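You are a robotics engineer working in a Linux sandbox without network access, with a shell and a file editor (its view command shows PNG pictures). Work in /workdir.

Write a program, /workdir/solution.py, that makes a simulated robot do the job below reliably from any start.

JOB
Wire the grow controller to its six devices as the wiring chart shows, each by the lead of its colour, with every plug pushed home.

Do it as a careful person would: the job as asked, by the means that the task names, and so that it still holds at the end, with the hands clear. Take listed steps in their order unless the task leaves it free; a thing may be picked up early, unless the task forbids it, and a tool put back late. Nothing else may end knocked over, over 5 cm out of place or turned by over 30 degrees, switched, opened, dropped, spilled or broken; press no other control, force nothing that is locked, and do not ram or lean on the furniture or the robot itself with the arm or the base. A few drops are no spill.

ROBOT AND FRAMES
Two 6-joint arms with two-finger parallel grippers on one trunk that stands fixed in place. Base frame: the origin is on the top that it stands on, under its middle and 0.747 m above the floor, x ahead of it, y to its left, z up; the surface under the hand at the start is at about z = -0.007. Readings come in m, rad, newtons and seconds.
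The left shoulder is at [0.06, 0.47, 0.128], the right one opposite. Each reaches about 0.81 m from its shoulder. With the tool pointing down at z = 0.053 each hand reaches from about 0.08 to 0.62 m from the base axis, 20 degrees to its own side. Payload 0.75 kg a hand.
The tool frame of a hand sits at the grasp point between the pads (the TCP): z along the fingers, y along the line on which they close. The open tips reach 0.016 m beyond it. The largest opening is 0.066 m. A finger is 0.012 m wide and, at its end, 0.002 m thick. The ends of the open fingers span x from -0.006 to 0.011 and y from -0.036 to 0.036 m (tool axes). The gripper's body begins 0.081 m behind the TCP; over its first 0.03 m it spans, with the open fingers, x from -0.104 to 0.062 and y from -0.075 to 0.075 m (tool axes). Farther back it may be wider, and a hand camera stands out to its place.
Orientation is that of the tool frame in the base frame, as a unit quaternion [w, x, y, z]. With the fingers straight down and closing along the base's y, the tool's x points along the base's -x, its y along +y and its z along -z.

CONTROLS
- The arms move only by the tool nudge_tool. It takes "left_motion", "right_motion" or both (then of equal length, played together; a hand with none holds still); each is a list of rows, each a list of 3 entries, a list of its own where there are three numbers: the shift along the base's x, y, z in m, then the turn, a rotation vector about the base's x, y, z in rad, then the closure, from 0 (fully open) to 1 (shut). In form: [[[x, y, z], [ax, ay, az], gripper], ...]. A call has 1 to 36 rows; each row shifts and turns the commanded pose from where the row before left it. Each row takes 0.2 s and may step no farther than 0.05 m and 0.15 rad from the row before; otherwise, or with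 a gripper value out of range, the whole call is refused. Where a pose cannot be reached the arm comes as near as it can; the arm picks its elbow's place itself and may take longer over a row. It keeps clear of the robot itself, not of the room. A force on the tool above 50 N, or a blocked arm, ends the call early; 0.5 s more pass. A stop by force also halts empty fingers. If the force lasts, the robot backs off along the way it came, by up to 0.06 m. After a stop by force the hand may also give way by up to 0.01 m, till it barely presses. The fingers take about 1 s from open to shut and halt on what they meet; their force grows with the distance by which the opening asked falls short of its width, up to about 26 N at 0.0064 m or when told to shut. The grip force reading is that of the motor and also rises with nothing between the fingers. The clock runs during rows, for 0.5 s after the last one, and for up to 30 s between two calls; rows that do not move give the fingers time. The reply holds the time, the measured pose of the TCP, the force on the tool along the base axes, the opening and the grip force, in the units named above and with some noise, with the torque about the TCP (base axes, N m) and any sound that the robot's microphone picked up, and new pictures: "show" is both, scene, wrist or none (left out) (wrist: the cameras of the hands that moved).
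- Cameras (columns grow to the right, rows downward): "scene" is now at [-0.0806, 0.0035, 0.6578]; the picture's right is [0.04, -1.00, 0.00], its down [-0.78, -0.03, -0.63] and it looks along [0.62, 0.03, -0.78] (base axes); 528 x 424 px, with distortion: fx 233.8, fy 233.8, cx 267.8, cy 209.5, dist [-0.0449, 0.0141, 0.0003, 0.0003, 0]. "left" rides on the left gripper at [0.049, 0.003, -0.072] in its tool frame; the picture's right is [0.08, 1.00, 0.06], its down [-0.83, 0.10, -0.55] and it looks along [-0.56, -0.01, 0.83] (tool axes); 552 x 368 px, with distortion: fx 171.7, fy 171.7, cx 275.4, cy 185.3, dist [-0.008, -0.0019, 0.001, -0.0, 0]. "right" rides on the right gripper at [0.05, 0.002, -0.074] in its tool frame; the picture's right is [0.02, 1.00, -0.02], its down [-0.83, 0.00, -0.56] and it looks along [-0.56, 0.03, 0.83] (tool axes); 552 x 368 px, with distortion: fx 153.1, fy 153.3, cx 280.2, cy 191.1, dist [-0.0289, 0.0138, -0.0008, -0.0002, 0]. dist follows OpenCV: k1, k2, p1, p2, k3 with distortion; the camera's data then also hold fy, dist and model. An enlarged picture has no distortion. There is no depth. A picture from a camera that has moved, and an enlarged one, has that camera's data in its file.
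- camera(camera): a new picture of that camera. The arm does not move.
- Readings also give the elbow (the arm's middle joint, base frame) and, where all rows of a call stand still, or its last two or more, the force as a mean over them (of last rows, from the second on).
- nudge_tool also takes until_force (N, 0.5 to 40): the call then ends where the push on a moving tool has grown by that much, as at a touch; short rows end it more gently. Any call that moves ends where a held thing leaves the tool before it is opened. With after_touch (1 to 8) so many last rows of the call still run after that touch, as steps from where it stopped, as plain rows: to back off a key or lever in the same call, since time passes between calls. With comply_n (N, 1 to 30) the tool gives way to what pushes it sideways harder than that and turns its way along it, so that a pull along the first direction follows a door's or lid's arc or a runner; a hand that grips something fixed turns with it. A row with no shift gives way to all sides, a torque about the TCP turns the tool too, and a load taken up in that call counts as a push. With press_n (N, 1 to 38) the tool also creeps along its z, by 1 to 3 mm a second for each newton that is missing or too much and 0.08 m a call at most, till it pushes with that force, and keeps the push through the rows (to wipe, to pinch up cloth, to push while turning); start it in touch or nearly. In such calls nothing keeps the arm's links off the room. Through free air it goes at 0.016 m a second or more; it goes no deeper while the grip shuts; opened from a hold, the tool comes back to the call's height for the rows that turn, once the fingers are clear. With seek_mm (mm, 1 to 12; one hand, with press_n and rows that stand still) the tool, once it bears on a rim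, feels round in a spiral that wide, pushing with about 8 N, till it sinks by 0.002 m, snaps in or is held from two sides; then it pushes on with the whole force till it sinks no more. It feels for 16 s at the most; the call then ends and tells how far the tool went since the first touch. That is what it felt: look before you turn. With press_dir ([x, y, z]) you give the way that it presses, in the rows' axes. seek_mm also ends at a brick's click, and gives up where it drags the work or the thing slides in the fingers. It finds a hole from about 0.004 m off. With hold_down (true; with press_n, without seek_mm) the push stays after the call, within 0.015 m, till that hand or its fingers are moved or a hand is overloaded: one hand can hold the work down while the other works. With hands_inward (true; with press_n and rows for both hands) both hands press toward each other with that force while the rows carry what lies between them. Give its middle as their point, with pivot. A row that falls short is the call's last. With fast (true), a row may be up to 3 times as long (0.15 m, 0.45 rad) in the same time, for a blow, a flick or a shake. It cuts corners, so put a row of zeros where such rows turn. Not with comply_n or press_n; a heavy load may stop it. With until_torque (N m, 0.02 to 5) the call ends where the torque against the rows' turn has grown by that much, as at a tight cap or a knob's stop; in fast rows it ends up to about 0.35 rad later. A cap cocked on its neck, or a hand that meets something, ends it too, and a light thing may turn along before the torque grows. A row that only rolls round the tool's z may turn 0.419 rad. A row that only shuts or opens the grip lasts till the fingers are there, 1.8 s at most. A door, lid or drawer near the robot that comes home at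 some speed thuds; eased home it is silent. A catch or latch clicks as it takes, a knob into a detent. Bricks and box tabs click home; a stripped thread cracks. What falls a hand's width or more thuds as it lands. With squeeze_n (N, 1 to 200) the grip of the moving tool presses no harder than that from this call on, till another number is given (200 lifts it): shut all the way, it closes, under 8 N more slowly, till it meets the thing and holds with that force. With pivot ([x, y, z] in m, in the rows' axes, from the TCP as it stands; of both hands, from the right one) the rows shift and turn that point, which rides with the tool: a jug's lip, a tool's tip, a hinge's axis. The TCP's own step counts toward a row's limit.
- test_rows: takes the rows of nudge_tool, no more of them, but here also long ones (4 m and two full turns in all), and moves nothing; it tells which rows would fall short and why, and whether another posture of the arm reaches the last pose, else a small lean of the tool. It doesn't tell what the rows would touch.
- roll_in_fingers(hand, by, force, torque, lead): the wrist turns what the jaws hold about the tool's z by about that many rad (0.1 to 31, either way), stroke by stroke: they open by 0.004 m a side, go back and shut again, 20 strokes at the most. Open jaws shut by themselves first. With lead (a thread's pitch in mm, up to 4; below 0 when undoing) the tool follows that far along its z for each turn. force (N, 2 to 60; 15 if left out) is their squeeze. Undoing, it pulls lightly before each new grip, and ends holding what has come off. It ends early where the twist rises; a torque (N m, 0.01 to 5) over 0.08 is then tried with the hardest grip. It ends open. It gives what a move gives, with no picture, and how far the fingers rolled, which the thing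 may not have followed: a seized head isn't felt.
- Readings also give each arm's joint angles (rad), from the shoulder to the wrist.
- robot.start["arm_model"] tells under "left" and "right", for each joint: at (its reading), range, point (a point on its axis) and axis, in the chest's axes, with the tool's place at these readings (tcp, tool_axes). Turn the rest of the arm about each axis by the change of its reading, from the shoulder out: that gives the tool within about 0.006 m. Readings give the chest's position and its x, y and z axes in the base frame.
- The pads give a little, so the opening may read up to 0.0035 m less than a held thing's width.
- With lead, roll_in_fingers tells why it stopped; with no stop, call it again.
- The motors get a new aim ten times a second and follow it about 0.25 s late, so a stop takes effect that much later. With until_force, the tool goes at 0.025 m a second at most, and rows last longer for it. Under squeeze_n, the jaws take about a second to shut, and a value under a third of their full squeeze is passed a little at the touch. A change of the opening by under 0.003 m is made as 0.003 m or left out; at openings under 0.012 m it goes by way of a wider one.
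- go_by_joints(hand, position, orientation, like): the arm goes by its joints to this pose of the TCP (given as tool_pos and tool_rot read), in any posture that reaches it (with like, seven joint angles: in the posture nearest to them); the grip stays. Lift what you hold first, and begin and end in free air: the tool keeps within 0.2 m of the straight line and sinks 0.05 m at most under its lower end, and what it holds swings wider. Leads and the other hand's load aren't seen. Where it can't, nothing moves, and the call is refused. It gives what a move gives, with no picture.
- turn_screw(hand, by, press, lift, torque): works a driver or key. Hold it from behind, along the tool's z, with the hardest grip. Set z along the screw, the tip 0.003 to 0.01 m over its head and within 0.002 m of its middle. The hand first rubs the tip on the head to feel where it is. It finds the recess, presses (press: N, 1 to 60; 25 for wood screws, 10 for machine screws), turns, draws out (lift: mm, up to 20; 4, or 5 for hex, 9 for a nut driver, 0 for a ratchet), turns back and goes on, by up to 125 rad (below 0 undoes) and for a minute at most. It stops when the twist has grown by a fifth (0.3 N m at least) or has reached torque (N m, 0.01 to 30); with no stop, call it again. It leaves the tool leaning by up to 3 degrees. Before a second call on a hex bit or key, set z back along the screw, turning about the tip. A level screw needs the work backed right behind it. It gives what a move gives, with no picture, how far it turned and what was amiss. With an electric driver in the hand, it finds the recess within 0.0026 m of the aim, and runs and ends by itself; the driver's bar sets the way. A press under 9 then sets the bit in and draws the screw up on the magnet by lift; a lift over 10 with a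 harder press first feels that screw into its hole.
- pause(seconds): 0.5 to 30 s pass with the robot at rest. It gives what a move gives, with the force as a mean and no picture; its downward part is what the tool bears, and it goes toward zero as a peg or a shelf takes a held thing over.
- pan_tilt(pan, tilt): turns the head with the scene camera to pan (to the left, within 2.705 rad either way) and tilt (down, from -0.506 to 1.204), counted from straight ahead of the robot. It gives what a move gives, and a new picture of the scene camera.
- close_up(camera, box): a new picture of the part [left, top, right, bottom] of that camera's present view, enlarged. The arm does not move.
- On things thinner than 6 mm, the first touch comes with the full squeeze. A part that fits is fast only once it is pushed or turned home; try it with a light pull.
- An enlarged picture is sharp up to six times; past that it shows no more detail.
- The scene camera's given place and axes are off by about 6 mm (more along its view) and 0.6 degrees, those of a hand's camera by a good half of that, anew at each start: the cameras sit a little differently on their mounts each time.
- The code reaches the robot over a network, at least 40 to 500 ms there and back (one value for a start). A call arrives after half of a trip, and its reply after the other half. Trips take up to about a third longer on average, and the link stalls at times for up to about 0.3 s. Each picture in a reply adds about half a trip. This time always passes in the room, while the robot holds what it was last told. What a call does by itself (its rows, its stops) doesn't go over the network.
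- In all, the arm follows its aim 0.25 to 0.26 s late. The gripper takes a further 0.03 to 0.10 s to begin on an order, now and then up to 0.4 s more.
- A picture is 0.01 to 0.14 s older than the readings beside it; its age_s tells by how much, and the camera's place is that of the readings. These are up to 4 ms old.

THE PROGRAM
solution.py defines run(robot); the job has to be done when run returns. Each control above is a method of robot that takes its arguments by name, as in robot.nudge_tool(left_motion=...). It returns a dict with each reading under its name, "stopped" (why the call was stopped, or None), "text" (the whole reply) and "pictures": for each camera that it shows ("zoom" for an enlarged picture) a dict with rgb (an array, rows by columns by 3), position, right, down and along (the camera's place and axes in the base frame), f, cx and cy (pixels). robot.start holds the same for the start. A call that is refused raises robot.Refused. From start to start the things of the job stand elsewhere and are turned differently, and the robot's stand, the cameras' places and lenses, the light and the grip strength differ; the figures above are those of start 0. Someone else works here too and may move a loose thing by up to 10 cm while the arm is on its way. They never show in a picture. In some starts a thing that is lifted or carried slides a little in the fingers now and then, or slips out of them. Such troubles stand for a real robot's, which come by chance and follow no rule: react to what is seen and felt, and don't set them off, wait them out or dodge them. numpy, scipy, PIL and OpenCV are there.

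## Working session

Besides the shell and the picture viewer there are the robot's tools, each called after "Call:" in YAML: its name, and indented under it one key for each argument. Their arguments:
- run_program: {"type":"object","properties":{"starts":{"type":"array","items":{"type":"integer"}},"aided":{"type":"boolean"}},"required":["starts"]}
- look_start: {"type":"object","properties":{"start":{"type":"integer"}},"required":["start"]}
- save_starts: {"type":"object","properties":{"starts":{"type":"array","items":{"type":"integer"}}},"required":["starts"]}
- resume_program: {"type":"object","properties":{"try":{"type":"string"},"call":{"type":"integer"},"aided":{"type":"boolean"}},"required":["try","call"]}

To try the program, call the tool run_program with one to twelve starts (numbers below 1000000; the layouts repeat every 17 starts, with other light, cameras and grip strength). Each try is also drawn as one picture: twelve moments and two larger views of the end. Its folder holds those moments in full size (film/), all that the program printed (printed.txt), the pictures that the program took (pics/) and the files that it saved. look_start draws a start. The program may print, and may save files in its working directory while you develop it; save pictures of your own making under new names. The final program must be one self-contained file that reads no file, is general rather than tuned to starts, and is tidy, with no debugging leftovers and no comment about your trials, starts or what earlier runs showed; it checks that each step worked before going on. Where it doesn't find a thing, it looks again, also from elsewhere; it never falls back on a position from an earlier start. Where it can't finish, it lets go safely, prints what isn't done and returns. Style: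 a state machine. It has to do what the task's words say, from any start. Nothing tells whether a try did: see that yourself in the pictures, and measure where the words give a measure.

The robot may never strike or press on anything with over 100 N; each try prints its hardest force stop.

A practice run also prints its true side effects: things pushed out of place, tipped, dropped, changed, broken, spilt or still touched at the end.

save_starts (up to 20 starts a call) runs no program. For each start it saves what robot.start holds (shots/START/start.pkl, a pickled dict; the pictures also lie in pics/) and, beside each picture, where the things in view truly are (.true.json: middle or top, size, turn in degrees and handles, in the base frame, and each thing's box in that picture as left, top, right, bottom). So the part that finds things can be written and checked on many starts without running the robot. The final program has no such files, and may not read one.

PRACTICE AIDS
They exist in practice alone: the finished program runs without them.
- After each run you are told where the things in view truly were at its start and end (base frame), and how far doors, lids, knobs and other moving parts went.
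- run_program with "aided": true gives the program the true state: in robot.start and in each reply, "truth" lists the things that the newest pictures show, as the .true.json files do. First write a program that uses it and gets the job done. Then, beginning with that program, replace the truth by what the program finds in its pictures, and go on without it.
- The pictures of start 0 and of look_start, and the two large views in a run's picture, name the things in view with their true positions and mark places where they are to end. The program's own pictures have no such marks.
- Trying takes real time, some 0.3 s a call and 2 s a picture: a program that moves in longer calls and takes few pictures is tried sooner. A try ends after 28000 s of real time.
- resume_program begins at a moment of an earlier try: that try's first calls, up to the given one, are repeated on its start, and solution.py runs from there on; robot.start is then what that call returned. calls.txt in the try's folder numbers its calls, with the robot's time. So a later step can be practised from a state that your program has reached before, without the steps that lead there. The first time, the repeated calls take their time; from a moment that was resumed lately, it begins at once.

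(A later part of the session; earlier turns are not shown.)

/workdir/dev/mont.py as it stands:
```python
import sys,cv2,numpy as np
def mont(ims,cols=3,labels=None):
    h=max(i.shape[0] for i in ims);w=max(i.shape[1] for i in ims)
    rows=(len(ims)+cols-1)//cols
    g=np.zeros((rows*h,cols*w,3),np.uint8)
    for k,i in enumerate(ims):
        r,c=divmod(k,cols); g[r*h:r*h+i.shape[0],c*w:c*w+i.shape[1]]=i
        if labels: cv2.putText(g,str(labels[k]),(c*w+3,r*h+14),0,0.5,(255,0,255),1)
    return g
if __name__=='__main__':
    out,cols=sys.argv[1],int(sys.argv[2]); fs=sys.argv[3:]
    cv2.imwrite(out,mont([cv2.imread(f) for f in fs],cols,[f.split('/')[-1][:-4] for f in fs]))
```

```bash
cd /workdir && head -c 29000 src/70_job.py
```

```text
# ---------------------------------------------------------------- the job

HEAD_TILT = 0.92
TRAVEL_HEIGHT = 0.1                     # of the empty tool over the sockets
CARRY_HEIGHT = 0.045                    # of the tool with a plug
HOVER_HEIGHT = 0.05                     # over a grasp, for the last look
PLUG_GRIP, CABLE_GRIP = 0.0055, 0.003   # openings that hold a plug firmly and a cable lightly
LOOSE_STAND_OUT = 0.0025                # a plug that stands out farther is not home
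MAX_SETBACKS = 12                       # for one lead
MAX_REPEATS = 4                         # of a search, or of a step that has no alternative
MAX_ROUNDS = 80                         # of looking and grasping
AIMS = np.array([(0, 0), (0, 0), (0, 1.4), (0, -1.4), (1.4, 0), (-1.4, 0), (0, 2.8), (0, -2.8)]) * MM

# The state that takes over where one has not worked.
FALLBACKS = {"survey": "survey", "calibrate": "survey", "choose": "choose", "approach": "let_go",
             "draw": "let_go", "pick": "put_back", "regrip": "let_go", "haul": "lay_down",
             "carry": "lay_down", "enter": "back_off", "press_home": "grip_behind",
             "grip_behind": "back_off", "shove_home": "let_go", "back_off": "let_go",
             "lay_down": "put_back", "put_back": "let_go", "let_go": "shake_off",
             "shake_off": "let_go"}


def straight(*forces):
    """Pushes on a plug, each a force and the plug's lean in pitch and yaw."""
    return [(force, (0, 0)) for force in forces]


def rocking(force, degrees):
    return [(force, degrees * DEG * np.array(way)) for way in ((0, 1), (0, -1), (1, 0), (-1, 0))]


class Job:
    """The state machine: each state is a method that returns the name of the next one."""

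    def __init__(self, robot):
        self.head = Head(robot)
        self.arms = [Arm(robot, "left"), Arm(robot, "right")]
        self.calibration = self.wiring = None
        self.plugged = {}               # for each socket with a plug in it, how far that stands out
        self.home = set()               # the sockets whose plugs have snapped home
        self.troubles, self.rounds = Counter(), 0
        self.setbacks, self.clearings, self.searches, self.regrips = (Counter() for _ in range(4))
        self.touches = []               # the heights at which fingers have met the table
        self.fruitless = []             # the grasps that have not led to a seated plug
        self.planner = self.order = self.grasp = None
        self.taken = self.held = None   # the plug in the tool frame: as gripped, and as last seen
        self.only_clearing = False

    @property
    def rack(self):
        return self.calibration.rack

    @property
    def arm(self):
        return self.grasp.arm

    @property
    def colour(self):
        return self.grasp.lead.colour

    @property
    def table(self):
        return np.median(self.touches or [self.rack.centre[2] - SOCKET_HEIGHT])

    def above(self, place, height):
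        """A place over another, at least so high over the sockets and well before the rack."""
        inward, left, up = self.rack.local(place)
        return self.rack.point(max(-inward, 0.06), left, max(up, height))

    def park(self, arm):
        """Takes the hand up and aside, out of the head's view and the other arm's way."""
        (place, axes), spot = arm.pose, np.array([0.30, arm.sign * 0.37, 0.28])
        if self.calibration and self.rack.local(place)[2] < TRAVEL_HEIGHT - 0.03:
            arm.move_near([place + 0.03 * UP, self.above(place, TRAVEL_HEIGHT)], axes, stride=0.025)
        if np.linalg.norm(place - spot) > 0.04:
            arm.move(spot, hand_axes(0, 0))

    # ---- finding the rack

    def survey(self):
        for arm in self.arms:
            self.park(arm)
        for pan in np.roll((0.0, 0.15, -0.15), self.troubles["calibrate"]):
            self.head.aim(float(pan), HEAD_TILT)
            if self.find_rack(turn(UP * pan) @ [0.38, 0.0, SOCKET_HEIGHT - 0.003]):
                return "calibrate"
        raise Trouble("the sockets or the chart were not found")

    def find_rack(self, around):
        head = self.head
        row = find_port_row([head.look(around + [0, y, 0], 0.25) for y in (0.09, -0.09)], around)
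        if row is None:
            return False
        along = unit(row[0] - row[-1])
        views = [head.look(row.mean(0) + left * along, 0.2) for left in (0.25, 0.0, -0.25)]
        found = find_sockets(views, row)
        if found is None:
            return False
        self.calibration = Calibration(head, self.arms, *found)
        for view in views:
            self.calibration.sight(head, view, 2 * MM)
        chart = head.look(chart_grid(self.rack, 0.01).mean((0, 1)), 0.45)
        self.wiring = read_chart(chart, self.rack)
        for arm in self.arms:
            arm.wall_side = self.rack.left
            arm.elbow_limit = self.rack.centre @ self.rack.left + SIDE_ROOM - LINK_RADIUS - 8 * MM
        return self.wiring is not None

    def calibrate(self):
        for arm in self.arms:
            self.sight_fingers(arm)
            self.sight_controller(arm)
            self.sight_sockets(arm)
            if self.calibration.solve() > 3:
                raise Trouble(f"the {arm.side} arm's calibration does not fit")
            self.park(arm)
        return "choose"

    def viewpoint(self, arm, left, heading, low):
        """A pose from which the hand's camera shows the sockets round a point of the front."""
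        axes = hand_axes(self.rack.heading + heading, WORK_TILT if low else 30 * DEG)
        if low:
            return self.rack.point(0.06, left, 0.03), axes
        sight = 0.24 * unit(np.array([-0.2, 0.0, 1.0]))
        return self.rack.point(0, left, 0) - axes @ (arm.mount_place + sight), axes

    def sight_fingers(self, arm):
        arm.move_near([self.rack.point(0.14, arm.sign * 0.15, 0.09)], hand_axes(self.rack.heading, 0))
        views = []
        for opening in (0.02, 0.045):
            arm.grip(opening)
            views.append(arm.look(arm.pose[0], 0.5))
        arm.open_to(FULL_OPENING)
        locate_camera(arm, views)

    def sight_controller(self, arm):
        """Finds the controller's row anywhere in the hand's view, and then its holes closely."""
        calibration = self.calibration
        for left in (0.02, 0.06, -0.03):
            place, axes = self.viewpoint(arm, arm.sign * left, 0, low=False)
            arm.move_near([place], axes)
            view = arm.look(self.rack.centre, 0.65)
            row = find_port_row([view], self.rack.centre)
            if row is not None:
                calibration.add(arm, view, dict(enumerate(row)))
                calibration.solve()
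                calibration.sightings.pop()
                calibration.sight(arm, arm.correct(view), 4 * MM)
                return
        raise Trouble(f"the {arm.side} camera does not find the controller")

    def sight_sockets(self, arm):
        for left, heading, low in ((0.08, 0.7, False), (0.08, -0.7, False), (0.2, 0.0, False),
                                   (0.29, 0.0, True), (0.12, 0.0, True), (0.0, 0.0, True)):
            pose = self.viewpoint(arm, arm.sign * left, arm.sign * heading, low)
            if reachable(arm, self.rack, *pose, gap=0.015):
                arm.move(*pose)
                view = arm.look(self.rack.point(0, arm.sign * left, 0), 0.7)
                self.calibration.sight(arm, view, 8 * MM)
                self.calibration.solve()

    # ---- seeing how things stand

    def spots(self):
        """The places on the table where a lying plug's middle may be."""
        rack = self.rack
        origin = np.r_[rack.centre[:2], self.table + BODY_RADIUS * rack.scale]
        spots = plane_grid(origin, -rack.inward, rack.left, (BOARD_LIP + BODY_RADIUS, 0.42),
                           (-0.56, 0.56), 2 * MM).reshape(-1, 3)
        return spots[room_round(spots, footprints(self.arms)) > -0.01]

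    def look_over_table(self):
        for arm in self.arms:
            self.park(arm)
        tiles = [((-0.035, 0.17), (left - 0.165, left + 0.165)) for left in (0.31, 0, -0.31)]
        tiles += [((0.2, 0.38), (left - 0.24, left + 0.24)) for left in (0.23, -0.23)]
        views = [self.head.cover([self.rack.point(*corner, -SOCKET_HEIGHT) for corner in product(*tile)])
                 for tile in tiles]
        return Sight(views, self.spots(), self.rack.scale)

    def look_from_hand(self, arm, point, half_width, radius=0.1):
        view, spots = arm.look(point, half_width), self.spots()
        spots = spots[np.linalg.norm((spots - point)[:, :2], axis=1) < radius]
        spots = spots[~hidden_by_hand(arm, view, spots, 2 * MM) & (view.margin(spots) > 0)]
        if not len(spots):
            raise Trouble(f"the {arm.side} camera does not show the table")
        return Sight([view], spots, self.rack.scale)

    def search_views(self):
        """What the hands' cameras show from high over the table, one part after another."""
        for left, arm in product((0.13, 0.33), self.arms):
            middle = self.rack.point(0.15, arm.sign * left, -SOCKET_HEIGHT)
            arm.move_near([middle + 0.18 * UP], hand_axes(self.rack.heading, 0))
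            sight = self.look_from_hand(arm, middle, 1.0, 0.3)
            self.park(arm)
            yield sight

    def find_leads(self, overview):
        """The leads as they lie, and the colours still sought. The hands look where the head fails."""
        leads = {}
        for sight in chain([overview], self.search_views()):
            for colour in self.wiring.keys() - leads.keys():
                lead = find_lead(sight, self.rack, colour, self.wiring[colour], self.plugged)
                needed = SURE_SCORE - 0.04 * self.searches[colour]
                if lead and max(plug.score for plug in lead.plugs) > needed:
                    leads[colour] = lead
            missing = [colour for colour in self.wiring
                       if colour not in leads and self.searches[colour] < MAX_REPEATS]
            if not missing:
                break
        self.searches.update(missing)
        return [leads[colour] for colour in self.wiring if colour in leads], missing

    def inspect(self, sight):
        """Notes the plugs that have left their sockets or come loose in them."""
        shifts = {}
        for colour, sockets in self.wiring.items():
            for socket in self.plugged.keys() & sockets:
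                before = self.plugged.pop(socket)
                now = sight.stand_out(seated_plug(self.rack, colour, socket))
                shifts[socket] = np.inf if now is None else now - before
                if now is not None:
                    self.plugged[socket] = now
        pops = sum(arm.heard.pop("pop", 0) for arm in self.arms)
        for rank, socket in enumerate(sorted(self.home, key=shifts.get, reverse=True)):
            if rank < pops or self.plugged.get(socket, np.inf) > LOOSE_STAND_OUT:
                self.home.remove(socket)

    def choose(self):
        """Sees how all leads lie, and plans the next grasp."""
        self.grasp, self.rounds = None, self.rounds + 1
        if self.rounds > MAX_ROUNDS:
            return None
        sight = self.look_over_table()
        self.inspect(sight)
        leads, missing = self.find_leads(sight)
        self.planner = Planner(self.arms, self.rack, sight, leads, self.fruitless)
        to_press = {socket for socket in self.plugged.keys() - self.home if self.regrips[socket] < MAX_REPEATS}
        to_do = [lead for lead in leads if to_press.intersection(lead.sockets)
                 or lead.loose_ends and self.setbacks[lead.colour] < MAX_SETBACKS]
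        if not to_do:
            return "choose" if missing else None
        self.order = self.planner.order(to_do, self.setbacks)
        lead = self.order[0]
        for socket in to_press.intersection(lead.sockets):
            self.grasp = self.planner.grasp_in_socket(lead, socket, self.plugged[socket])
            return "regrip"
        self.grasp, self.only_clearing = self.planner.next_grasp(self.order, self.clearings[lead.colour] < 4)
        if self.grasp is None:
            self.setbacks[lead.colour] += 3
            raise Trouble(f"the {lead.colour} lead is out of reach")
        self.clearings[lead.colour] += self.only_clearing
        return "approach"

    # ---- taking a lead

    def approach(self):
        """Looks at the lead from close by, as it may have been moved, and sets the grasp right."""
        grasp, arm = self.grasp, self.arm
        arm.open_to(0.04)
        hover = grasp.place + HOVER_HEIGHT * UP
        arm.move_near([self.above(hover, TRAVEL_HEIGHT), hover], grasp.axes)
        sight = self.look_from_hand(arm, grasp.hold, 0.7)
        if grasp.draw is None:
            plug = sight.find_again(grasp.plug, self.head.view.place)
            if plug is not None:
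                raised = plug.middle[2] > grasp.plug.middle[2] + 5 * MM
                self.grasp = grasp.off_the_table(plug) if raised else grasp.following(plug)
                return "pick"
        else:
            shift = sight.cable_shift(grasp.lead, grasp.hold)
            if shift is not None:
                self.grasp = replace(grasp, place=grasp.place + shift)
                return "draw"
        raise Trouble(f"the {self.colour} lead is not where it was seen")

    def set_fingers_down(self):
        """Lowers the open fingers round the lead; tells the height at which they met the table."""
        grasp, arm = self.grasp, self.arm
        arm.open_to(grasp.opening)
        arm.move_near([grasp.place + 0.035 * UP], grasp.axes, stride=0.01)
        arm.move(grasp.place + 0.017 * UP, grasp.axes, stride=0.005)
        arm.move(grasp.place - 2 * MM * UP, grasp.axes, stride=0.005, trust=0)
        return self.table + arm.pose[0][2] - grasp.place[2]

    def draw(self):
        """Pulls a plug by its cable to where the fingers can get at it."""
        self.set_fingers_down()
        self.arm.grip(CABLE_GRIP)
        start = self.arm.pose[0] + 8 * MM * UP
        self.arm.move_near([start, start + self.grasp.draw], self.grasp.axes, stride=0.012)
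        self.note_setback()
        return "let_go"

    @property
    def holds_plug(self):
        return -3.5 * MM < self.arm.opening - 2 * BODY_RADIUS * self.rack.scale < 0

    def take_hold(self):
        plug, arm = self.grasp.plug, self.arm
        arm.grip(PLUG_GRIP)
        if not self.holds_plug:
            arm.grip(PLUG_GRIP)
        if not self.holds_plug:
            raise Trouble(f"the fingers did not get the {self.colour} plug alone")
        arm.heard.pop("snap", 0)
        place, axes = arm.pose
        self.held = self.taken = replace(plug, middle=(plug.middle - place) @ axes * [1, 0, 1],
                                         axis=unit(plug.axis @ axes * [1, 0, 1]))

    def pick(self):
        touch = self.set_fingers_down()
        self.take_hold()
        if self.grasp.on_table and touch < self.table + 4 * MM:
            self.touches.append(touch)
        if not (self.grasp.direct or self.only_clearing):
            self.note_setback()
        place = self.arm.pose[0]
        self.arm.move_near([place + 0.03 * UP, self.above(place, CARRY_HEIGHT)], self.grasp.axes, stride=0.02)
        if self.only_clearing or not self.grasp.direct:
            return "lay_down"
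        return "haul" if self.planner.snags(self.grasp.lead) else "carry"

    def haul(self):
        """Pulls the whole lead out from among the cables that could hold its other end back."""
        axes = self.level_hold()
        self.arm.move(self.planner.hauling_place(self.grasp, axes), axes, stride=0.02)
        return "carry"

    def regrip(self):
        """Takes hold of a plug that is in its socket but not home."""
        grasp, arm = self.grasp, self.arm
        self.regrips[grasp.socket] += 1
        arm.open_to(grasp.opening)
        hover = grasp.place - 0.03 * grasp.axes[:, 2]
        arm.move_near([self.above(hover, TRAVEL_HEIGHT), hover], grasp.axes)
        arm.move(grasp.place, grasp.axes, stride=0.005, trust=0)
        self.take_hold()
        return "press_home"

    # ---- plugging in

    def see_held(self):
        """Measures how the plug sits in the fingers, and checks that it has not slipped."""
        arm, (place, axes) = self.arm, self.arm.pose
        if not self.holds_plug:
            raise Trouble(f"the {self.colour} plug has slipped")
        sight = self.look_from_hand(arm, place + axes @ self.taken.middle, 0.42)
        place, axes = arm.pose
        plug, has_slid = sight.find_held(
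            replace(self.taken, middle=place + axes @ self.taken.middle, axis=axes @ self.taken.axis))
        self.held = replace(plug, middle=(plug.middle - place) @ axes, axis=plug.axis @ axes)
        if has_slid:
            raise Trouble(f"the {self.colour} plug has slid in the fingers")
        return sight.parts[0][0]

    @property
    def pin_length(self):
        return PIN_LENGTHS[HOLE_RADII.index(self.calibration.radii[self.grasp.socket])] * self.rack.scale

    def tip_in_hand(self):
        return self.held.along(BODY_HALF) + self.pin_length * self.held.axis

    def tip(self):
        place, axes = self.arm.pose
        return place + axes @ self.tip_in_hand()

    def tip_from_socket(self):
        """Where the plug's tip is: inward of, left of and above its socket's mouth."""
        return (self.tip() - self.rack.sockets[self.grasp.socket]) @ self.rack.axes

    def level_hold(self):
        """The hand's axes that hold the plug level and point it at the rack."""
        x, y, z = self.held.axis
        return hand_axes(self.rack.heading - y, np.arctan2(z, -x))

    def poses_for_tip(self, *offsets):
        """The tool's places and axes that put the plug's tip inward of, left of and above its socket."""
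        axes = self.level_hold()
        places = self.rack.sockets[self.grasp.socket] + np.array(offsets) @ self.rack.axes.T
        return places - axes @ self.tip_in_hand(), axes

    def move_tip(self, offsets, **options):
        self.arm.move(*self.poses_for_tip(*offsets), **options)

    def carry(self):
        self.arm.move_near(*self.poses_for_tip((-0.035, 0, 0.03)), stride=0.025)
        self.see_held()
        self.move_tip([(-0.025, 0, 0), (-0.014, 0, 0)], stride=0.007)
        self.calibration.sight(self.arm, self.see_held(), 4 * MM, [self.grasp.socket])
        self.calibration.solve()
        return "enter"

    def push(self, force, lean=None):
        """Pushes the plug along its socket, leaning it so in pitch and yaw, or else as it stands."""
        axes = self.arm.pose[1] if lean is None else turn(self.rack.axes @ [0, *lean]) @ self.level_hold()
        on_pin = self.tip() - self.pin_length / 3 * self.rack.inward
        return self.arm.push(on_pin, self.rack.inward, force, axes)

    def push_until(self, pushes, done):
        """Goes through pushes till the pin's depth is done, or a snap is heard; tells whether."""
        limit = np.inf
        for force, lean in pushes:
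            if self.arm.heard["snap"]:
                return True
            if self.push(np.clip(force, -limit, limit), lean):
                limit = min(limit, abs(force)) - 2
            if done(self.tip_from_socket()[0]):
                return True
        return self.arm.heard["snap"] > 0

    def enter(self):
        """Runs the pin into the socket's mouth, trying round it if it stays on the rim."""
        def inside(depth):
            return depth > 4 * MM

        for aim in AIMS:
            for trust in (1.0, 0.5, 0.5):
                self.move_tip([(-0.016, *aim), (-0.004, *aim)], stride=0.003, trust=trust)
                if np.linalg.norm(self.tip_from_socket()[1:] - aim) < 0.7 * MM:
                    break
            self.move_tip([(-0.012, *aim), (0.003, *aim)], stride=0.003, trust=0)
            if (self.push_until(straight(3, 6, 8), inside) or self.tip_from_socket()[0] > 2 * MM
                    and self.push_until(rocking(8, 2), inside)):
                self.plugged[self.grasp.socket] = 1.5 * MM
                return "press_home"
            blocked = self.tip_from_socket()[0] < -2 * MM
            self.push(0)
            if blocked:
                break
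        raise Trouble(f"the {self.colour} plug does not find its socket")

    def snap_in(self, pushes, overrun):
        """Pushes till the plug snaps in; stops where the hand gets so far beyond its place without."""
        self.push_until(pushes, lambda depth: depth > self.pin_length + overrun)
        if not self.arm.heard.pop("snap", 0):
            self.push(0)
            raise Trouble(f"the {self.colour} plug has not snapped in")
        self.push(12)
        self.push(0)
        self.plugged[self.grasp.socket] = 1.5 * MM
        self.home.add(self.grasp.socket)
        return "let_go"

    def press_home(self):
        """Pushes ever harder, rocking the plug in case it binds, as long as the pads hold it."""
        before_fingers = (self.held.along(BODY_HALF) - FINGER_END) @ self.held.axis - 4.5 * MM
        self.arm.open_to(0.0)
        return self.snap_in(straight(8, 10, 12, 14) + rocking(14, 2) + straight(17) + rocking(17, 4),
                            min(2 * MM, before_fingers))

    def grip_behind(self):
        """Shifts the fingers onto the relief, where they bear on the body's back and cannot slide."""
        arm, rack = self.arm, self.rack
        seated = seated_plug(rack, self.colour, self.grasp.socket)
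        stand_out = self.look_from_hand(arm, seated.along(-0.01), 0.55).held_stand_out(seated)
        if stand_out is None or stand_out > self.pin_length - 2 * MM:
            raise Trouble(f"the {self.colour} plug is not in its socket")
        arm.grip(arm.opening + 0.007)
        axes, depth = hand_axes(rack.heading, WORK_TILT), self.pin_length - stand_out
        ahead = (BODY_HALF + 4.5 * MM) * rack.inward + 5 * MM * UP
        self.held = replace(seated, middle=FINGER_END + ahead @ axes, axis=rack.inward @ axes)
        self.move_tip([(depth - 0.012, 0, 0), (depth - 0.002, 0, 0)], stride=0.003, trust=0.5)
        arm.grip(PLUG_GRIP)
        return "shove_home"

    def shove_home(self):
        return self.snap_in(straight(4, 8, 11, 14, 17) + rocking(17, 3) + straight(20, 23, 26), 5 * MM)

    def back_off(self):
        """Draws the plug out of the socket's mouth."""
        pulls = straight(-4, -8) + rocking(-8, 2) + rocking(-13, 4)
        free = self.push_until(pulls, lambda depth: depth < 0)
        self.push(0)
        self.arm.heard.pop("pop", 0)
        if self.arm.heard["snap"]:
            return "press_home"
        if not free:
            raise Trouble(f"the {self.colour} plug sticks in its socket")
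        self.plugged.pop(self.grasp.socket, None)
        place, axes = self.arm.pose
        self.arm.move_near([place - 0.02 * self.rack.inward], axes, stride=0.01)
        return "lay_down"

    # ---- putting down

    def lower_onto(self, place, axes):
        over = [self.above(spot, CARRY_HEIGHT) for spot in (self.arm.pose[0], place)]
        self.arm.move_near([*over, place + 0.015 * UP], axes, stride=0.02)
        self.arm.move(place, axes, stride=0.005, trust=0)
        return "let_go"

    def lay_down(self):
        """Lays the plug on a clear patch, pointing at the rack, where it can be taken later."""
        for spot in self.planner.resting_places(self.grasp, self.order)[:1500]:
            there = self.grasp.following(replace(self.grasp.plug, middle=spot, axis=self.rack.inward))
            if reachable(self.arm, self.rack, there.place, there.axes, 0.01):
                sunk = max(there.axes[2] @ (self.taken.middle - self.held.middle), 0)
                return self.lower_onto(there.place + sunk * UP, there.axes)
        raise Trouble(f"there is no room to lay the {self.colour} plug down")

    def put_back(self):
        return self.lower_onto(self.grasp.place + 2 * MM * UP, self.grasp.axes)

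    def let_go(self):
        self.held = None
        self.arm.grip(max(self.arm.opening + 0.01, 0.02))
        self.park(self.arm)
        return "choose"

    def shake_off(self):
        """Gives way to a cable that has caught on the fingers, and opens them wide."""
        place, axes = self.arm.pose
        slack = min(0.03, place[2] - self.table - 0.03)
        self.arm.move_near([place - slack * UP], axes, stride=0.01, trust=0)
        self.arm.grip(0.04)
        return "let_go"

    # ---- troubles and the end

    def note_setback(self):
        self.setbacks[self.colour] += 1
        self.fruitless.append(self.grasp)

    def recover(self, state):
        """Counts a setback, and tells the state that goes on after one that has not worked."""
        self.troubles[state] += 1
        if state in ("survey", "calibrate", "let_go") and self.troubles[state] > MAX_REPEATS:
            return None
        if self.grasp is None or state == "press_home":
            return FALLBACKS[state]
        self.note_setback()
        needs_plug = FALLBACKS[state] in ("back_off", "lay_down", "put_back")
        if needs_plug and not (self.held and PLUG_GRIP + MM < self.arm.opening < 2.4 * BODY_RADIUS):
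            return "let_go"
        return FALLBACKS[state]

    def report(self):
        if self.wiring is None:
            print("Not done: no lead is plugged in")
        for colour, sockets in (self.wiring or {}).items():
            for socket, where in zip(sockets, ("the controller", "its device")):
                if socket not in self.home:
                    print(f"Not done: the {colour} lead is not home in {where}")


def run(robot):
    job, state = Job(robot), "survey"
    while state:
        try:
            state = getattr(job, state)()
        except (Trouble, robot.Refused) as trouble:
            print(trouble)
            state = job.recover(state)
    job.report()
```

```bash
cd /workdir && cat src/50_plugs.py
```

```text
# ---------------------------------------------------------------- plugs and leads in pictures

BODY_RADIUS, BODY_HALF = 0.007, 0.013
RELIEF_END = 0.023                      # behind the body's middle
PIN_LENGTHS = (0.014, 0.009)            # thin, thick
CABLE_RADIUS, CABLE_LENGTH = 0.0023, 0.33
CABLE_STEP = 0.005
SURE_SCORE = 0.62                       # from which on what looks like a plug is one
LYING_DOUBT = np.array([3 * MM, 3 * MM, 0.01 * MM, 0.2, 0.001])
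HELD_DOUBT = np.array([1.5 * MM, 0.3 * MM, 0.5 * MM, 0.015, 0.04])
SLIPPED_DOUBT = np.array([5 * MM, 0.7 * MM, 3 * MM, 0.05, 0.2])
RAISED_DOUBT = np.array([4 * MM, 3 * MM, 3 * MM, 0.2, 0.2])
SEATED_DOUBT = np.array([3 * MM, 0.3 * MM, 0.1 * MM, 0.01, 0.01])
HUES = {"red": (1.1, 0.0), "blue": (-0.35, 0.68), "yellow": (0.27, -1.0), "green": (-0.45, -0.4)}

# Points of a plug's outline: how far along it, how far from its axis, the angle round the
# axis from the line of sight, and the end of the body that they belong to.
OUTLINE = np.array(
    [(along, 0.985 * BODY_RADIUS, side, 0) for side in (-np.pi / 2, np.pi / 2)
     for along in np.linspace(-0.85, 0.85, 9) * BODY_HALF]
    + [(-RELIEF_END + ahead, 0.00286 + 0.128 * ahead, side, 0) for side in (-np.pi / 2, np.pi / 2)
       for ahead in np.linspace(0.0005, 0.0065, 5)]
    + [(0.955 * BODY_HALF, 0.97 * BODY_RADIUS, angle, 1) for angle in np.linspace(-1.2, 1.2, 12)]
    + [(-0.955 * BODY_HALF, 0.97 * BODY_RADIUS, side * angle, -1) for side in (-1, 1)
       for angle in np.linspace(0.7, 1.3, 4)])

# Likewise the outer and the inner edge of the body's back, which is brighter than its sides.
BACK_RIM = np.array([(-0.95 * BODY_HALF, 0.0069, angle, 1) for angle in np.linspace(-1, 1, 12)])
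RELIEF_FOOT = np.array([(-BODY_HALF, 0.0041, angle, 1) for angle in np.linspace(-1, 1, 6)])


@dataclass
class Plug:
    """The middle of a plug's body and the direction of its pin; or arrays of guesses at them."""

    colour: str
    scale: float
    middle: np.ndarray
    axis: np.ndarray
    score: float = 0.0

    @property
    def heading(self):
        return np.arctan2(self.axis[1], self.axis[0])

    def along(self, distance):
        return self.middle + distance * self.scale * self.axis

    def overlaps(self, middles):
        """Whether other plugs cannot have their middles there."""
        along = np.clip((middles - self.middle) @ self.axis, -BODY_HALF, BODY_HALF)
        return np.linalg.norm(middles - self.middle - along[..., None] * self.axis, axis=-1) < 0.011

    def propped(self, pitch):
        """The level plug as it lies when one of its ends is propped up."""
        up = unit(UP - self.axis[2] * self.axis)
        shift = abs(np.sin(pitch)) * up + 0.6 * min(np.sin(pitch), 0) * self.axis
        return replace(self, middle=self.middle + BODY_HALF * shift,
                       axis=np.cos(pitch) * self.axis + np.sin(pitch) * up)

    def outline(self, eye, grow, points=OUTLINE):
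        """Its outline as seen from eye, grown by a margin."""
        middle, axis = self.middle.reshape(-1, 1, 3), self.axis.reshape(-1, 1, 3)
        along, radius, angle, end = points.T[..., None]
        ahead = ((eye - middle) * axis).sum(-1, keepdims=True)
        toward = unit(eye - middle - ahead * axis)
        spoke = (np.sin(angle) * np.cross(axis, toward)
                 - np.sign(end * ahead) * np.cos(angle) * toward)
        return middle + (self.scale * along + grow * end) * axis + (self.scale * radius + grow) * spoke


def ramp(value, low, high):
    return np.clip((value - low) / (high - low), 0, 1)


def paint_maps(view, table):
    """For each lead's colour, how surely each pixel has it. table: points of bare table, mostly."""
    logs = np.log(blur(view.rgb, 0.8) + 8)
    tones = np.dstack([logs[..., ::2] - logs[..., 1:2], logs.mean(2)])
    tones -= np.median(view.sample(table[None], tones)[0], axis=0)
    hue, light = tones[..., :2], tones[..., 2]
    maps = {}
    for colour, pure in HUES.items():
        share = hue @ pure / np.dot(pure, pure)
        aside = np.abs(hue @ [pure[1], -pure[0]]) / np.dot(pure, pure)
        maps[colour] = ramp(share - aside, 0.15, 0.55)
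    pixel = view.pixel_at(table.mean(0))
    coarse = cv2.resize(light, None, fx=pixel / 0.003, fy=pixel / 0.003, interpolation=cv2.INTER_AREA)
    light = light - cv2.resize(ndimage.median_filter(coarse, 17), light.shape[::-1])
    neutral = ramp(np.linalg.norm(hue - 0.1, axis=2), 0.35, 0.2)
    maps["white"] = neutral * ramp(light, -0.3, 0.0) * ramp(hue.sum(2) + light, 0.1, 0.4)
    maps["black"] = neutral * ramp(light, 0.0, -0.2) * ramp(2 * hue.sum(2) - light, 0.2, 0.65)
    return {colour: image.astype(np.float32) for colour, image in maps.items()}


def bridged(maps, colour, pixel):
    """A colour's map, filled in where a cable of another colour runs across it."""
    others = np.max([paint for name, paint in maps.items() if name != colour], axis=0)
    closed = cv2.morphologyEx(maps[colour], cv2.MORPH_CLOSE, disc(4 * MM / pixel))
    return np.maximum(maps[colour], np.minimum(closed, cv2.dilate(others, disc(1 + 0.5 * MM / pixel))))


def edge_score(step, painted=1):
    """How well an outline lies on edges. step tells how paint and colour change across points."""
    rise = step(OUTLINE)
    return (painted * rise[..., 0] + np.tanh(3 * np.linalg.norm(rise[..., 1:], axis=2))).mean(1) / 2


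def close_score(step):
    """The same for a close view from behind, where the relief may stand before the body."""
    brighter = np.hstack([step(BACK_RIM), -step(RELIEF_FOOT)])[..., 1:].mean(2)
    return edge_score(step, OUTLINE[:, 0] > -BODY_HALF) + 0.3 * np.tanh(5 * brighter).mean(1)


def step_across(view, image, guesses, gap, points):
    inside, outside = (view.sample(guesses.outline(view.place, grow, points), image)
                       for grow in (-gap, gap))
    return inside - outside


def fit_plug(view, paint, plug, doubt, judge=edge_score):
    """The plug moved to where its outline fits the view.

    doubt: how far it may be off along its axis, sideways and upward, and in yaw and pitch.
    """
    side = unit(np.cross(UP, plug.axis))
    frame = np.array([plug.axis, side, np.cross(plug.axis, side)])
    pixel = view.pixel_at(plug.middle)
    layers = np.dstack([paint, np.log(view.rgb + 8.0)])
    draws = np.random.default_rng(0).normal(size=(500, 5))
    mean, spread = np.zeros(5), np.eye(5)
    for gap in np.geomspace(1.2 * MM, max(0.15 * MM, pixel), 9):
        steps = mean + draws @ spread.T
        moves = steps * doubt
        guesses = replace(plug, middle=plug.middle + moves[:, :3] @ frame,
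                          axis=unit(plug.axis + moves[:, 3:] @ frame[1:]))
        scores = judge(partial(step_across, view, blur(layers, 0.7 * gap / pixel), guesses, gap))
        scores = scores - 0.004 * (steps ** 2).sum(1)
        best = np.argsort(-scores)[:40]
        spread = np.linalg.cholesky(2 * np.cov(steps[best].T) + 1e-6 * np.eye(5))
        mean = steps[best].mean(0)
    return replace(plug, middle=guesses.middle[best].mean(0), axis=unit(guesses.axis[best].mean(0)),
                   score=scores[best[0]])


def likeliest(plugs):
    return max(plugs, key=lambda plug: plug.score)


class Sight:
    """What some views show of the leads. spots: the places where a lying plug's middle may be."""

    def __init__(self, views, spots, scale):
        margins = np.array([view.margin(spots) for view in views])
        self.spots, self.scale, self.parts = spots[margins.max(0) > 0], scale, []
        self.table = spots[0, 2] - BODY_RADIUS * scale
        for view, margin in zip(views, margins):
            own = spots[(margin > 0) & (margin == margins.max(0))]
            if len(own):
                self.parts.append((view, paint_maps(view, own[::1 + len(own) // 5000]), own))

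    def paint(self, points, colour):
        """How surely a lead shows at the points."""
        return np.max([view.values(points, maps[colour]) for view, maps, _ in self.parts], axis=0)

    def plugs(self, colour):
        """The plugs of a colour that lie on the table, the likeliest first."""
        axes = level(np.arange(0, 360, 12) * DEG)
        found = []
        for view, maps, spots in self.parts:
            pixel = view.pixel_at(spots.mean(0))
            paint = bridged(maps, colour, pixel)
            thick = view.values(spots, blur(paint, 2.5 * MM / pixel))
            spots = spots[np.argsort(-thick)[:np.clip(np.sum(thick > 0.7), 1, 1000)]]
            guesses = Plug(colour, self.scale, np.repeat(spots, len(axes), 0),
                           np.tile(axes, (len(spots), 1)))
            inside, outside = (view.sample(guesses.outline(view.place, grow), paint)
                               for grow in (-2 * MM, 2 * MM))
            scores = (inside * (1 - outside)).mean(1)
            for _ in range(4):
                best = scores.argmax()
                if scores[best] < 0.5:
                    break
                plug = Plug(colour, self.scale, guesses.middle[best], guesses.axis[best])
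                fitted = fit_plug(view, paint, plug, LYING_DOUBT)
                found.append(replace(fitted, score=(fitted.score + scores[best]) / 2))
                scores[plug.overlaps(guesses.middle)] = 0
        plugs = []
        for plug in sorted(found, key=lambda plug: -plug.score):
            if not any(better.overlaps(plug.middle) for better in plugs):
                plugs.append(plug)
        return plugs

    def fit(self, plug, doubt, judge=edge_score):
        view, maps, _ = max(self.parts, key=lambda part: part[0].margin(plug.middle))
        return fit_plug(view, maps[plug.colour], plug, doubt, judge)

    def find_again(self, expected, eye):
        """The plug that was seen from eye: on the table, or else resting on other leads; or None."""
        near = (plug for plug in self.plugs(expected.colour) if plug.axis @ expected.axis > 0.85
                and np.linalg.norm(plug.middle - expected.middle) < 0.01)
        lying = next(near, None) or self.fit(expected, LYING_DOUBT)
        ray = (eye - expected.middle) / (eye - expected.middle)[2]
        raised = likeliest(self.fit(replace(expected, middle=expected.middle + rise * ray), RAISED_DOUBT)
                           for rise in (0.01, 0.02, 0.03, 0.04))
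        rise = raised.middle[2] - expected.middle[2]
        if rise > 9 * MM and raised.score > max(lying.score + 0.15, SURE_SCORE):
            return raised
        return lying if lying.score > 0.45 else None

    def find_held(self, taken):
        """The plug in the fingers, and whether it has slid from how it was taken off the table."""
        fit = partial(self.fit, judge=close_score)
        propped = likeliest(fit(taken.propped(pitch * DEG), HELD_DOUBT * [2, 1, 2, 1, 1])
                            for pitch in (8, -8, -16, -24))
        firm = likeliest([fit(taken, HELD_DOUBT), replace(propped, score=propped.score - 0.03)])
        loose = fit(fit(taken, SLIPPED_DOUBT), HELD_DOUBT)
        return (loose, True) if loose.score > firm.score + 0.12 else (firm, False)

    def stand_out(self, seated):
        """How far a plug stands out from where it is when seated, or None if it is not there."""
        if self.paint(np.linspace(seated.along(0.005), seated.along(-0.03), 20), seated.colour).mean() < 0.5:
            return None
        plug = self.fit(seated, SEATED_DOUBT)
        return (seated.middle - plug.middle) @ seated.axis if plug.score > 0.43 else None

    def held_stand_out(self, seated):
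        """The same for a plug that is still in the fingers."""
        plug = likeliest(self.fit(replace(seated, middle=seated.along(-out)), HELD_DOUBT * 1.5, close_score)
                         for out in (0.003, 0.007))
        return (seated.middle - plug.middle) @ seated.axis if plug.score > 0.45 else None

    def cable_shift(self, lead, point):
        """How far a lead's cable lies to the side of a point of its course, or None if it is gone."""
        piece = lead.course[np.linalg.norm(lead.course - point, axis=1) < 0.016]
        shifts = np.outer(np.linspace(-0.006, 0.006, 49), unit(np.cross(UP, piece[-1] - piece[0])))
        paint = ndimage.gaussian_filter1d(self.paint(piece + shifts[:, None], lead.colour).mean(1), 5)
        return shifts[paint.argmax()] if paint.max() > 0.4 else None

    def at_height(self, points, height):
        """Where the lines of sight through points pass a height over the table."""
        eye = self.parts[0][0].place
        part = (self.table + height - eye[2]) / (points[..., 2] - eye[2])
        return eye + (points - eye) * part[..., None]

    def follow(self, plug):
        """Follows a plug's cable step by step: its likeliest courses (x, y, heading), and costs."""
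        bends = np.linspace(-0.45, 0.45, 9)
        start = self.at_height(plug.along(-RELIEF_END), CABLE_RADIUS)
        courses, costs = np.array([[[*start[:2], plug.heading + np.pi]]]), np.zeros(1)
        while True:
            last = courses[:, -1:]
            headings = last[..., 2] + bends
            points = last * [1, 1, 0] + start * UP + CABLE_STEP * level(headings)
            across = level(headings + np.pi / 2) * CABLE_RADIUS / 2
            paint = self.paint(np.array([points - across, points + across]), plug.colour).mean(0)
            totals = (costs[:, None] + 1 - paint + 2 * bends ** 2).ravel()
            ends = np.dstack([points[..., :2], headings]).reshape(-1, 3)
            order = np.argsort(totals)
            cells = np.round(ends[order] / [0.003, 0.003, 0.25]) @ [1e6, 1e3, 1]
            kept = order[np.sort(np.unique(cells, return_index=True)[1])[:300]]
            courses = np.hstack([courses[kept // len(bends)], ends[kept, None]])
            costs = totals[kept]
            yield courses, costs

    def trace(self, plug, others):
        """The plug at the far end of a plug's cable, and the cable's course (x, y, heading).

        It is one of others, or else a hidden one with a score of zero. A cable with a loop in
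        the air looks shorter than it is.
        """
        steps = round(CABLE_LENGTH / CABLE_STEP)
        stages = list(islice(self.follow(plug), round(1.25 * steps)))
        courses, costs = stages[steps]
        x, y, heading = courses[0, -1]
        middle = [x, y, self.table + BODY_RADIUS * self.scale] + RELIEF_END * level(heading)
        options = [(costs[0], Plug(plug.colour, self.scale, middle, level(heading)), courses[0])]
        for other in others:
            goal = self.at_height(other.along(-RELIEF_END), CABLE_RADIUS)
            for step in range(round((0.4 if other.score > SURE_SCORE else 0.85) * steps), len(stages)):
                courses, costs = stages[step]
                misses = (np.linalg.norm(courses[:, -1, :2] - goal[:2], axis=1) / 0.002
                          + 8 * wrap(courses[:, -1, 2] - other.heading) ** 2)
                totals = costs + np.minimum(misses, 21) + max(0.85 * steps - step, 0) - 30 * other.score
                options.append((totals.min(), other, courses[totals.argmin()]))
        return min(options, key=lambda option: option[0])[1:]
```

```bash
cd /workdir && cat dev/e_job.py dev/build.sh dev/harness.py; ls dev; cat dev/common.py dev/t_plan.py
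```

```text
# ---- instrumented job
VERBOSE=False
def f1(v): return '('+' '.join('%.1f'%x for x in np.ravel(v))+')'
def hstr(h): return 'held mid %s tilt %.1f yaw %.1f sc %.2f'%(f1(h.middle/MM),np.arctan2(h.axis[2],-h.axis[0])/DEG,h.axis[1]/DEG,h.score)
def gstr(j):
    g=j.grasp;l=j.rack.local(g.plug.middle)/MM
    return '%s %s%d>%d (%.0f %.0f) h%.0f c%.1f%s%s | off %.0f open %.0f tilt %.0f roll %.0f sc %.2f order %s'%(g.arm.side[0].upper(),j.colour[:3],g.end,g.socket,-l[0],l[1],wrap(g.plug.heading-j.rack.heading)/DEG,g.cost,' CLEAR'*j.only_clearing+' VIA'*(g.draw is None and not g.direct),'' if g.draw is None else ' DRAW',
        (g.hold-g.plug.middle)@g.plug.axis/MM,g.opening/MM,np.arcsin(-g.axes[2,0])/DEG,np.arcsin(g.axes[2,1])/DEG,g.plug.score,','.join(l.colour[:3] for l in j.order))
def _ov(out,j): keep('overview',views=[p[0] for p in out.parts],rack=j.rack,table=j.table,seated=list(j.plugged),home=list(j.home),arms=[copy.copy(a) for a in j.arms],setbacks=dict(j.setbacks));KEEP['ov']=LOG[-1]
wrapf(Job,'look_over_table',_ov)
def _lh(out,j,arm,point,hw,*a):
    if j.grasp is None: dbg('SEARCH',arm.side,Spy.n);keep('search',view=out.parts[0][0]);return
    keep('snap',name='%s %s'%(STATE,j.colour),view=out.parts[0][0],arm=copy.copy(arm),rack=j.rack,table=j.table,held=j.held,plug=j.grasp.plug,socket=j.grasp.socket,seated=list(j.plugged),taken=j.taken,truth=[t for t in Spy.truth if j.colour in t['name']]);KEEP['snap']=LOG[-1]
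wrapf(Job,'look_from_hand',_lh)
_see=Job.see_held
def _sh(j):
    h=j.held
    try: return _see(j)
    finally:
        if j.held is not h: KEEP['snap']['fit']=j.held;dbg('   ',hstr(j.held),'w %.1f'%(j.arm.opening/MM),'tip',f1(j.tip_from_socket()/MM))
Job.see_held=_sh
def _fit(out,s,plug,doubt,*a,**k):
    if STATE=='grip_behind': dbg('    in socket: out %.1f sc %.2f'%(-(out.along(BODY_HALF)-JOB.rack.sockets[JOB.grasp.socket])@JOB.rack.inward/MM,out.score));KEEP['snap']['found']=max([out,KEEP['snap'].get('found',out)],key=lambda p:p.score)
wrapf(Sight,'fit',_fit)
wrapf(Job,'move_tip',lambda o,j,offs,**k:STATE in('enter','grip_behind') and dbg('    to',f1(np.array(offs[-1])/MM),'tip',f1(j.tip_from_socket()/MM)))
_push=Job.push
def _pu(j,f,lean=None):
    slack=False;out=_push(j,f,lean)
    a=turn_between(j.level_hold(),j.arm.pose[1])@j.rack.axes/DEG
    dbg('    push','%.0f'%f,'tip',f1(j.tip_from_socket()/MM),'F %.0f'%np.linalg.norm(Spy.last[j.arm.side+'_wrist_force']),'w %.1f'%(j.arm.opening/MM),'ang',f1(a[1:]),'slack' if slack else 'rock' if isinstance(lean,np.ndarray) else '','snap'*('snap' in str(Spy.last.get('heard'))))
    keep('push',force=f,pose=j.arm.pose,socket=j.grasp.socket,rack=j.rack,tip=j.tip_from_socket());return out
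Job.push=_pu
FORCE_BEHIND=False
_ph=Job.press_home
Job.press_home=lambda j:j.snap_in(straight(7),2*MM) if FORCE_BEHIND and (j.grasp.socket+int(j.head.view.f))%3==0 and not j.setbacks[j.colour] else _ph(j)
import copy
def main(robot):
    global STATE,JOB
    job,STATE=Job(robot),'survey';JOB=job;troubles=steps=0
    while STATE:
        was=STATE;n=Spy.n;before=set(job.home)
        try: STATE=getattr(job,STATE)();x=''
        except (Trouble,robot.Refused) as t: STATE=job.recover(STATE);x='TROUBLE %s'%str(t)[:150];troubles+=was!='press_home'
        if was=='choose':
            if job.planner: KEEP['ov'].update(leads=job.planner.leads,grasp=job.grasp and replace(job.grasp,arm=None))
            if before-job.home: dbg('UNSEATED',before-job.home)
        if STATE in('approach','regrip'): x=gstr(job)
        if was=='approach' and not x: KEEP['snap']['found']=job.grasp.plug;x='moved %s sc %.2f'%(f1((job.grasp.plug.middle-KEEP['snap']['plug'].middle)@job.rack.axes/MM),job.grasp.plug.score)
        if was in('pick','draw'): x+=' w%.1f'%(job.arm.opening/MM-14*job.rack.scale*(was=='pick'))
        if was=='pick' and job.held: x+=' touch %.1f table %.1f '%((job.touches or [0])[-1]/MM,job.table/MM)+hstr(job.held)
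        if was=='haul': x+=' HAUL'+f1(job.rack.local(job.arm.pose[0])/MM*[-1,1,1])
        if was=='grip_behind': x+=' w%.1f'%(job.arm.opening/MM)
        if was=='lay_down' and not x: x=f1(job.rack.local(job.arm.pose[0])[:2]/MM*[-1,1]);KEEP['ov']['rest']=job.arm.pose[0]
        dbg('%d-%d %.0fs %s>%s'%(n+1,Spy.n,Spy.last['time'],was,STATE),x)
        steps+=1
        if STATE in('approach','regrip') and (troubles>=14 or Spy.n>900) or steps>500: break
    job.report();print('home',len(job.home),'troubles',troubles,'calls',Spy.n);dbg('HOME',len(job.home),'out',{k:round(v/MM,1) for k,v in sorted(job.plugged.items())})
#!/bin/bash
# usage: dev/build.sh [experiment.py]   (no argument: the clean final program)
cd /workdir
if [ -n "$1" ]; then cat src/*.py dev/harness.py "$1" > solution.py; else cat src/*.py > solution.py; fi
python -c "import ast;ast.parse(open('solution.py').read())" && wc -l solution.py

# ======== dev harness (not part of the final program)
import pickle, sys, time, traceback
np.set_printoptions(precision=2, suppress=True, linewidth=220)
LOG=[];KEEP={}
def dbg(*a): print(*a,file=_logf);_logf.flush()
def keep(tag,**kw): LOG.append(dict(tag=tag,call=Spy.n,**kw))
class Spy:
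    n=0;last=None;truth={}
    def __init__(s,robot): s._r=robot;s.start=robot.start;s.Refused=robot.Refused;s.note(robot.start)
    def note(s,r):
        t=r.get('truth')
        if t: Spy.truth=[x for x in (t['things'] if isinstance(t,dict) else t) if 'plug' in x['name']]
    def __getattr__(s,name):
        f=getattr(s._r,name)
        def g(**kw):
            t=time.time();r=f(**kw);Spy.n+=1;s.note(r)
            if 'time' in r: Spy.last=r
            LOG.append(dict(tag='call',call=Spy.n,name=name,kw=kw,dt=time.time()-t,r={k:v for k,v in r.items() if k!='pictures'}))
            if r['stopped']: dbg('  [%d] STOP'%Spy.n,r['stopped'])
            for l in r['text'].split('\n'):
                if 'sound' in l.lower() or 'heard' in l.lower(): dbg('  [%d]'%Spy.n,l[:200])
            return r
        return g
def wrapf(owner,name,after):
    f=owner[name] if isinstance(owner,dict) else getattr(owner,name)
    def g(*a,**kw):
        out=f(*a,**kw);after(out,*a,**kw);return out
    if isinstance(owner,dict): owner[name]=g
    else: setattr(owner,name,g)
def _mv(out,arm,place,axes=None,**kw):
    place=np.reshape(place,(-1,3))[-1];e=(arm.pose[0]-place)/MM;keep('move',side=arm.side,q=arm.joints,cmd=arm.command,err=e,kw=kw)
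    if VERBOSE: dbg('  [%d] move'%Spy.n,arm.side,np.round(place/MM),'err',np.round(e,1),'w %.1f'%(arm.opening/MM))
VERBOSE=True
wrapf(Arm,'move',_mv)
def _sv(out,c):
    if not VERBOSE: return
    m=np.linalg.norm(c.misses(c.state),axis=1);e=c.sightings[-1][0]
    dbg('solve n',len(m),c.sightings[-1][2],'med %.2f max %.1f'%(out,m.max()),np.degrees(e.error[:9]),e.error[9:]/MM,'rack',c.rack.centre/MM)
wrapf(Calibration,'solve',_sv)
_lc=locate_camera
def locate_camera(arm,views):
    m=arm.mount_place.copy();keep('fingers',side=arm.side,views=views,mount=m);_lc(arm,views);dbg('camera',arm.side,m/MM,'shift',(arm.mount_place-m)/MM)
def run(robot):
    global _logf
    _logf=open('log.txt','w');t=time.time();LOG.clear();Spy.n=0
    try:
        import signal
        def late(*a): raise TimeoutError('watchdog')
        signal.signal(signal.SIGALRM,late);signal.alarm(3000)
    except Exception as e: dbg('no watchdog',e)
    try: main(Spy(robot))
    except Exception: dbg(traceback.format_exc());print('EXC',traceback.format_exc()[-300:])
    finally:
        dbg('calls',Spy.n,'real %.0f'%(time.time()-t),'sim',Spy.last and Spy.last['time'])
        def plain(o):
            if isinstance(o,dict): return {k:plain(v) for k,v in o.items()}
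            if isinstance(o,(list,tuple)): return [plain(v) for v in o]
            if hasattr(o,'__dict__'): return {'__class__':type(o).__name__,**{k:plain(v) for k,v in o.__dict__.items() if k!='robot'}}
            return o
        pickle.dump(plain(LOG),open('log.pkl','wb'))
a.png
aid.py
all0.png
all1.png
an1.py
base0.py
build.sh
common.py
e_cal.py
e_hand.py
e_ins.py
e_jam0.py
e_jam1.py
e_job.py
e_push.py
e_rep.py
ed.py
fin.py
fing.py
fing2.py
first.pkl
fit.py
geo.py
harness.py
hd.py
hd2.py
held_data.py
ins.py
jams.pkl
jams_data.py
kin0.py
lint.py
m.png
m2.png
mont.py
ov.py
plot.py
rack0.py
racks.pkl
racks.py
sfm.py
snaps.py
stat.py
sum.py
t_any.py
t_chart.py
t_col.py
t_cov.py
t_dim.py
t_elb.py
t_fit.py
t_fit2.py
t_fit3.py
t_h2.py
t_h3.py
t_h4.py
t_h5.py
t_h6.py
t_h7.py
t_haul.py
t_head.py
t_held.py
t_hov.py
t_hv.py
t_lead.py
t_lead2.py
t_out.py
t_plan.py
t_rack.py
t_rack2.py
t_rack3.py
t_reach.py
t_seat.py
t_slip.py
t_smoke.py
t_top.py
t_wall.py
t_why.py
t_z.py
import sys,glob,json,pickle,os,time;os.system('rm -f /workdir/dev/m.png');sys.path.insert(0,'/workdir/dev')
for _f in sorted(glob.glob('/workdir/src/*.py')): exec(compile(open(_f).read(),_f,'exec'))
from mont import mont
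np.set_printoptions(precision=2,suppress=True,linewidth=200)
def loadview(f):
    c=json.load(open(f[:-4]+'.json'));c['rgb']=cv2.imread(f)[...,::-1].copy();return View(c)
def truth0(s):
    seen={}
    for c in('scene','left','right'):
        for t in json.load(open(f'/workdir/shots/{s}/pics/000_{c}.true.json'))['things']:
            if 'plug' in t['name']:seen[tuple(t['centre'])]=t
    return list(seen.values())
def table_z(s): return float(np.median([t['foot_top_z'][0] for t in truth0(s%17)]))
def u8(im): return np.ascontiguousarray(np.clip(im,0,255).astype(np.uint8)[...,::-1]) if im.ndim==3 else cv2.cvtColor(np.clip(im,0,255).astype(np.uint8),8)
def show(ims,cols=3,labels=None,name='m'): cv2.imwrite(f'/workdir/dev/{name}.png',mont(ims,cols,labels))
def revive(o):
    if isinstance(o,dict):
        if '__class__' in o:
            x=object.__new__(globals()[o['__class__']]);x.__dict__.update({k:revive(v) for k,v in o.items() if k!='__class__'})
            if o['__class__']=='Calibration': x.sightings=[([y for y in x.eyes if getattr(y,'side',0)==getattr(e,'side',0)][0],*r) for e,*r in x.sightings]
            return x
        return {k:revive(v) for k,v in o.items()}
    if isinstance(o,list): return [revive(v) for v in o]
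    return o
def loadlog(d,tag=None): return [revive(e) for e in pickle.load(open(d+'/log.pkl','rb')) if tag is None or e['tag']==tag]
class Play: pass
WIRING=dict(red=(1,6),blue=(0,7),yellow=(2,8),white=(3,10),green=(4,11),black=(5,9))
BGR=dict(red=(0,255,255),blue=(0,200,255),yellow=(255,0,0),white=(200,0,200),green=(255,0,255),black=(0,255,0))
def table_spots(rack,table):
    o=np.r_[rack.centre[:2],table+BODY_RADIUS*rack.scale]
    return plane_grid(o,-rack.inward,rack.left,(BOARD_LIP+BODY_RADIUS,.42),(-.56,.56),2*MM).reshape(-1,3)
def draw_top(views,rack,table,leads=(),st=1.2*MM,half=.46,depth=.30,grasp=None,marks=()):
    g=plane_grid(np.r_[rack.centre[:2],table+.003],-rack.inward,-rack.left,(-.045,depth),(-half,half),st);im=u8(mosaic(views,g)[0]);eye=views[0].place
    def px(p,flat=False):
        if not flat: p=eye+(p-eye)*(table+.003-eye[2])/(p[2]-eye[2])
        l=rack.local(p);return (int((half-l[1])/st+.5),int((.045-l[0])/st+.5))
    for L in leads:
        for x in L.course: cv2.circle(im,px(x),1,BGR[L.colour],-1)
        for k,p in enumerate(L.plugs):
            cv2.line(im,px(p.along(-.013)),px(p.along(.013)),BGR[L.colour],2 if p.score else 1)
            if not L.seated[k]: cv2.putText(im,'LR'[k] if p.score else 'lr'[k]+'?',px(p.along(.03)),0,.4,(0,0,0),1)
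    if grasp:
        for s in(-1,1): cv2.line(im,*[px(grasp.place+grasp.axes@(FINGER_END+[x,s*(grasp.opening/2+.001),0])) for x in(-.005,.005)],(255,255,255),2)
    for m in marks: cv2.circle(im,px(m),5,(0,0,255),1)
    return im
from common import *
# re-plan on logged overviews: t_plan.py 019_43 ...
for d in sys.argv[1:]:
    for e in loadlog('/workdir/runs/'+d.replace('_','_start'),'overview'):
        if not e.get('grasp'): continue
        rack=Rack(e['rack'].shape);S=Sight(e['views'],table_spots(rack,e['table']),rack.scale);t=time.time()
        P=Planner(e['arms'],rack,S,e['leads'],[]);o=e['grasp']
        lead=[l for l in e['leads'] if l.colour==o.lead.colour][0];g=P.best_grasp(lead,o.end)
        f=lambda g:'c%.1f %s tilt%.0f roll%.0f off%.0f'%(g.cost,'DRAW'*(g.draw is not None),np.arcsin(-g.axes[2,0])/DEG,np.arcsin(g.axes[2,1])/DEG,(g.hold-g.plug.middle)@g.plug.axis/MM)
        if g is None or f(o)!=f(g) or not g.direct: print(d,e['call'],lead.colour,o.socket,'old',f(o),'| new',g and(g.arm.side,f(g),g.direct),'%.1fs'%(time.time()-t))
```

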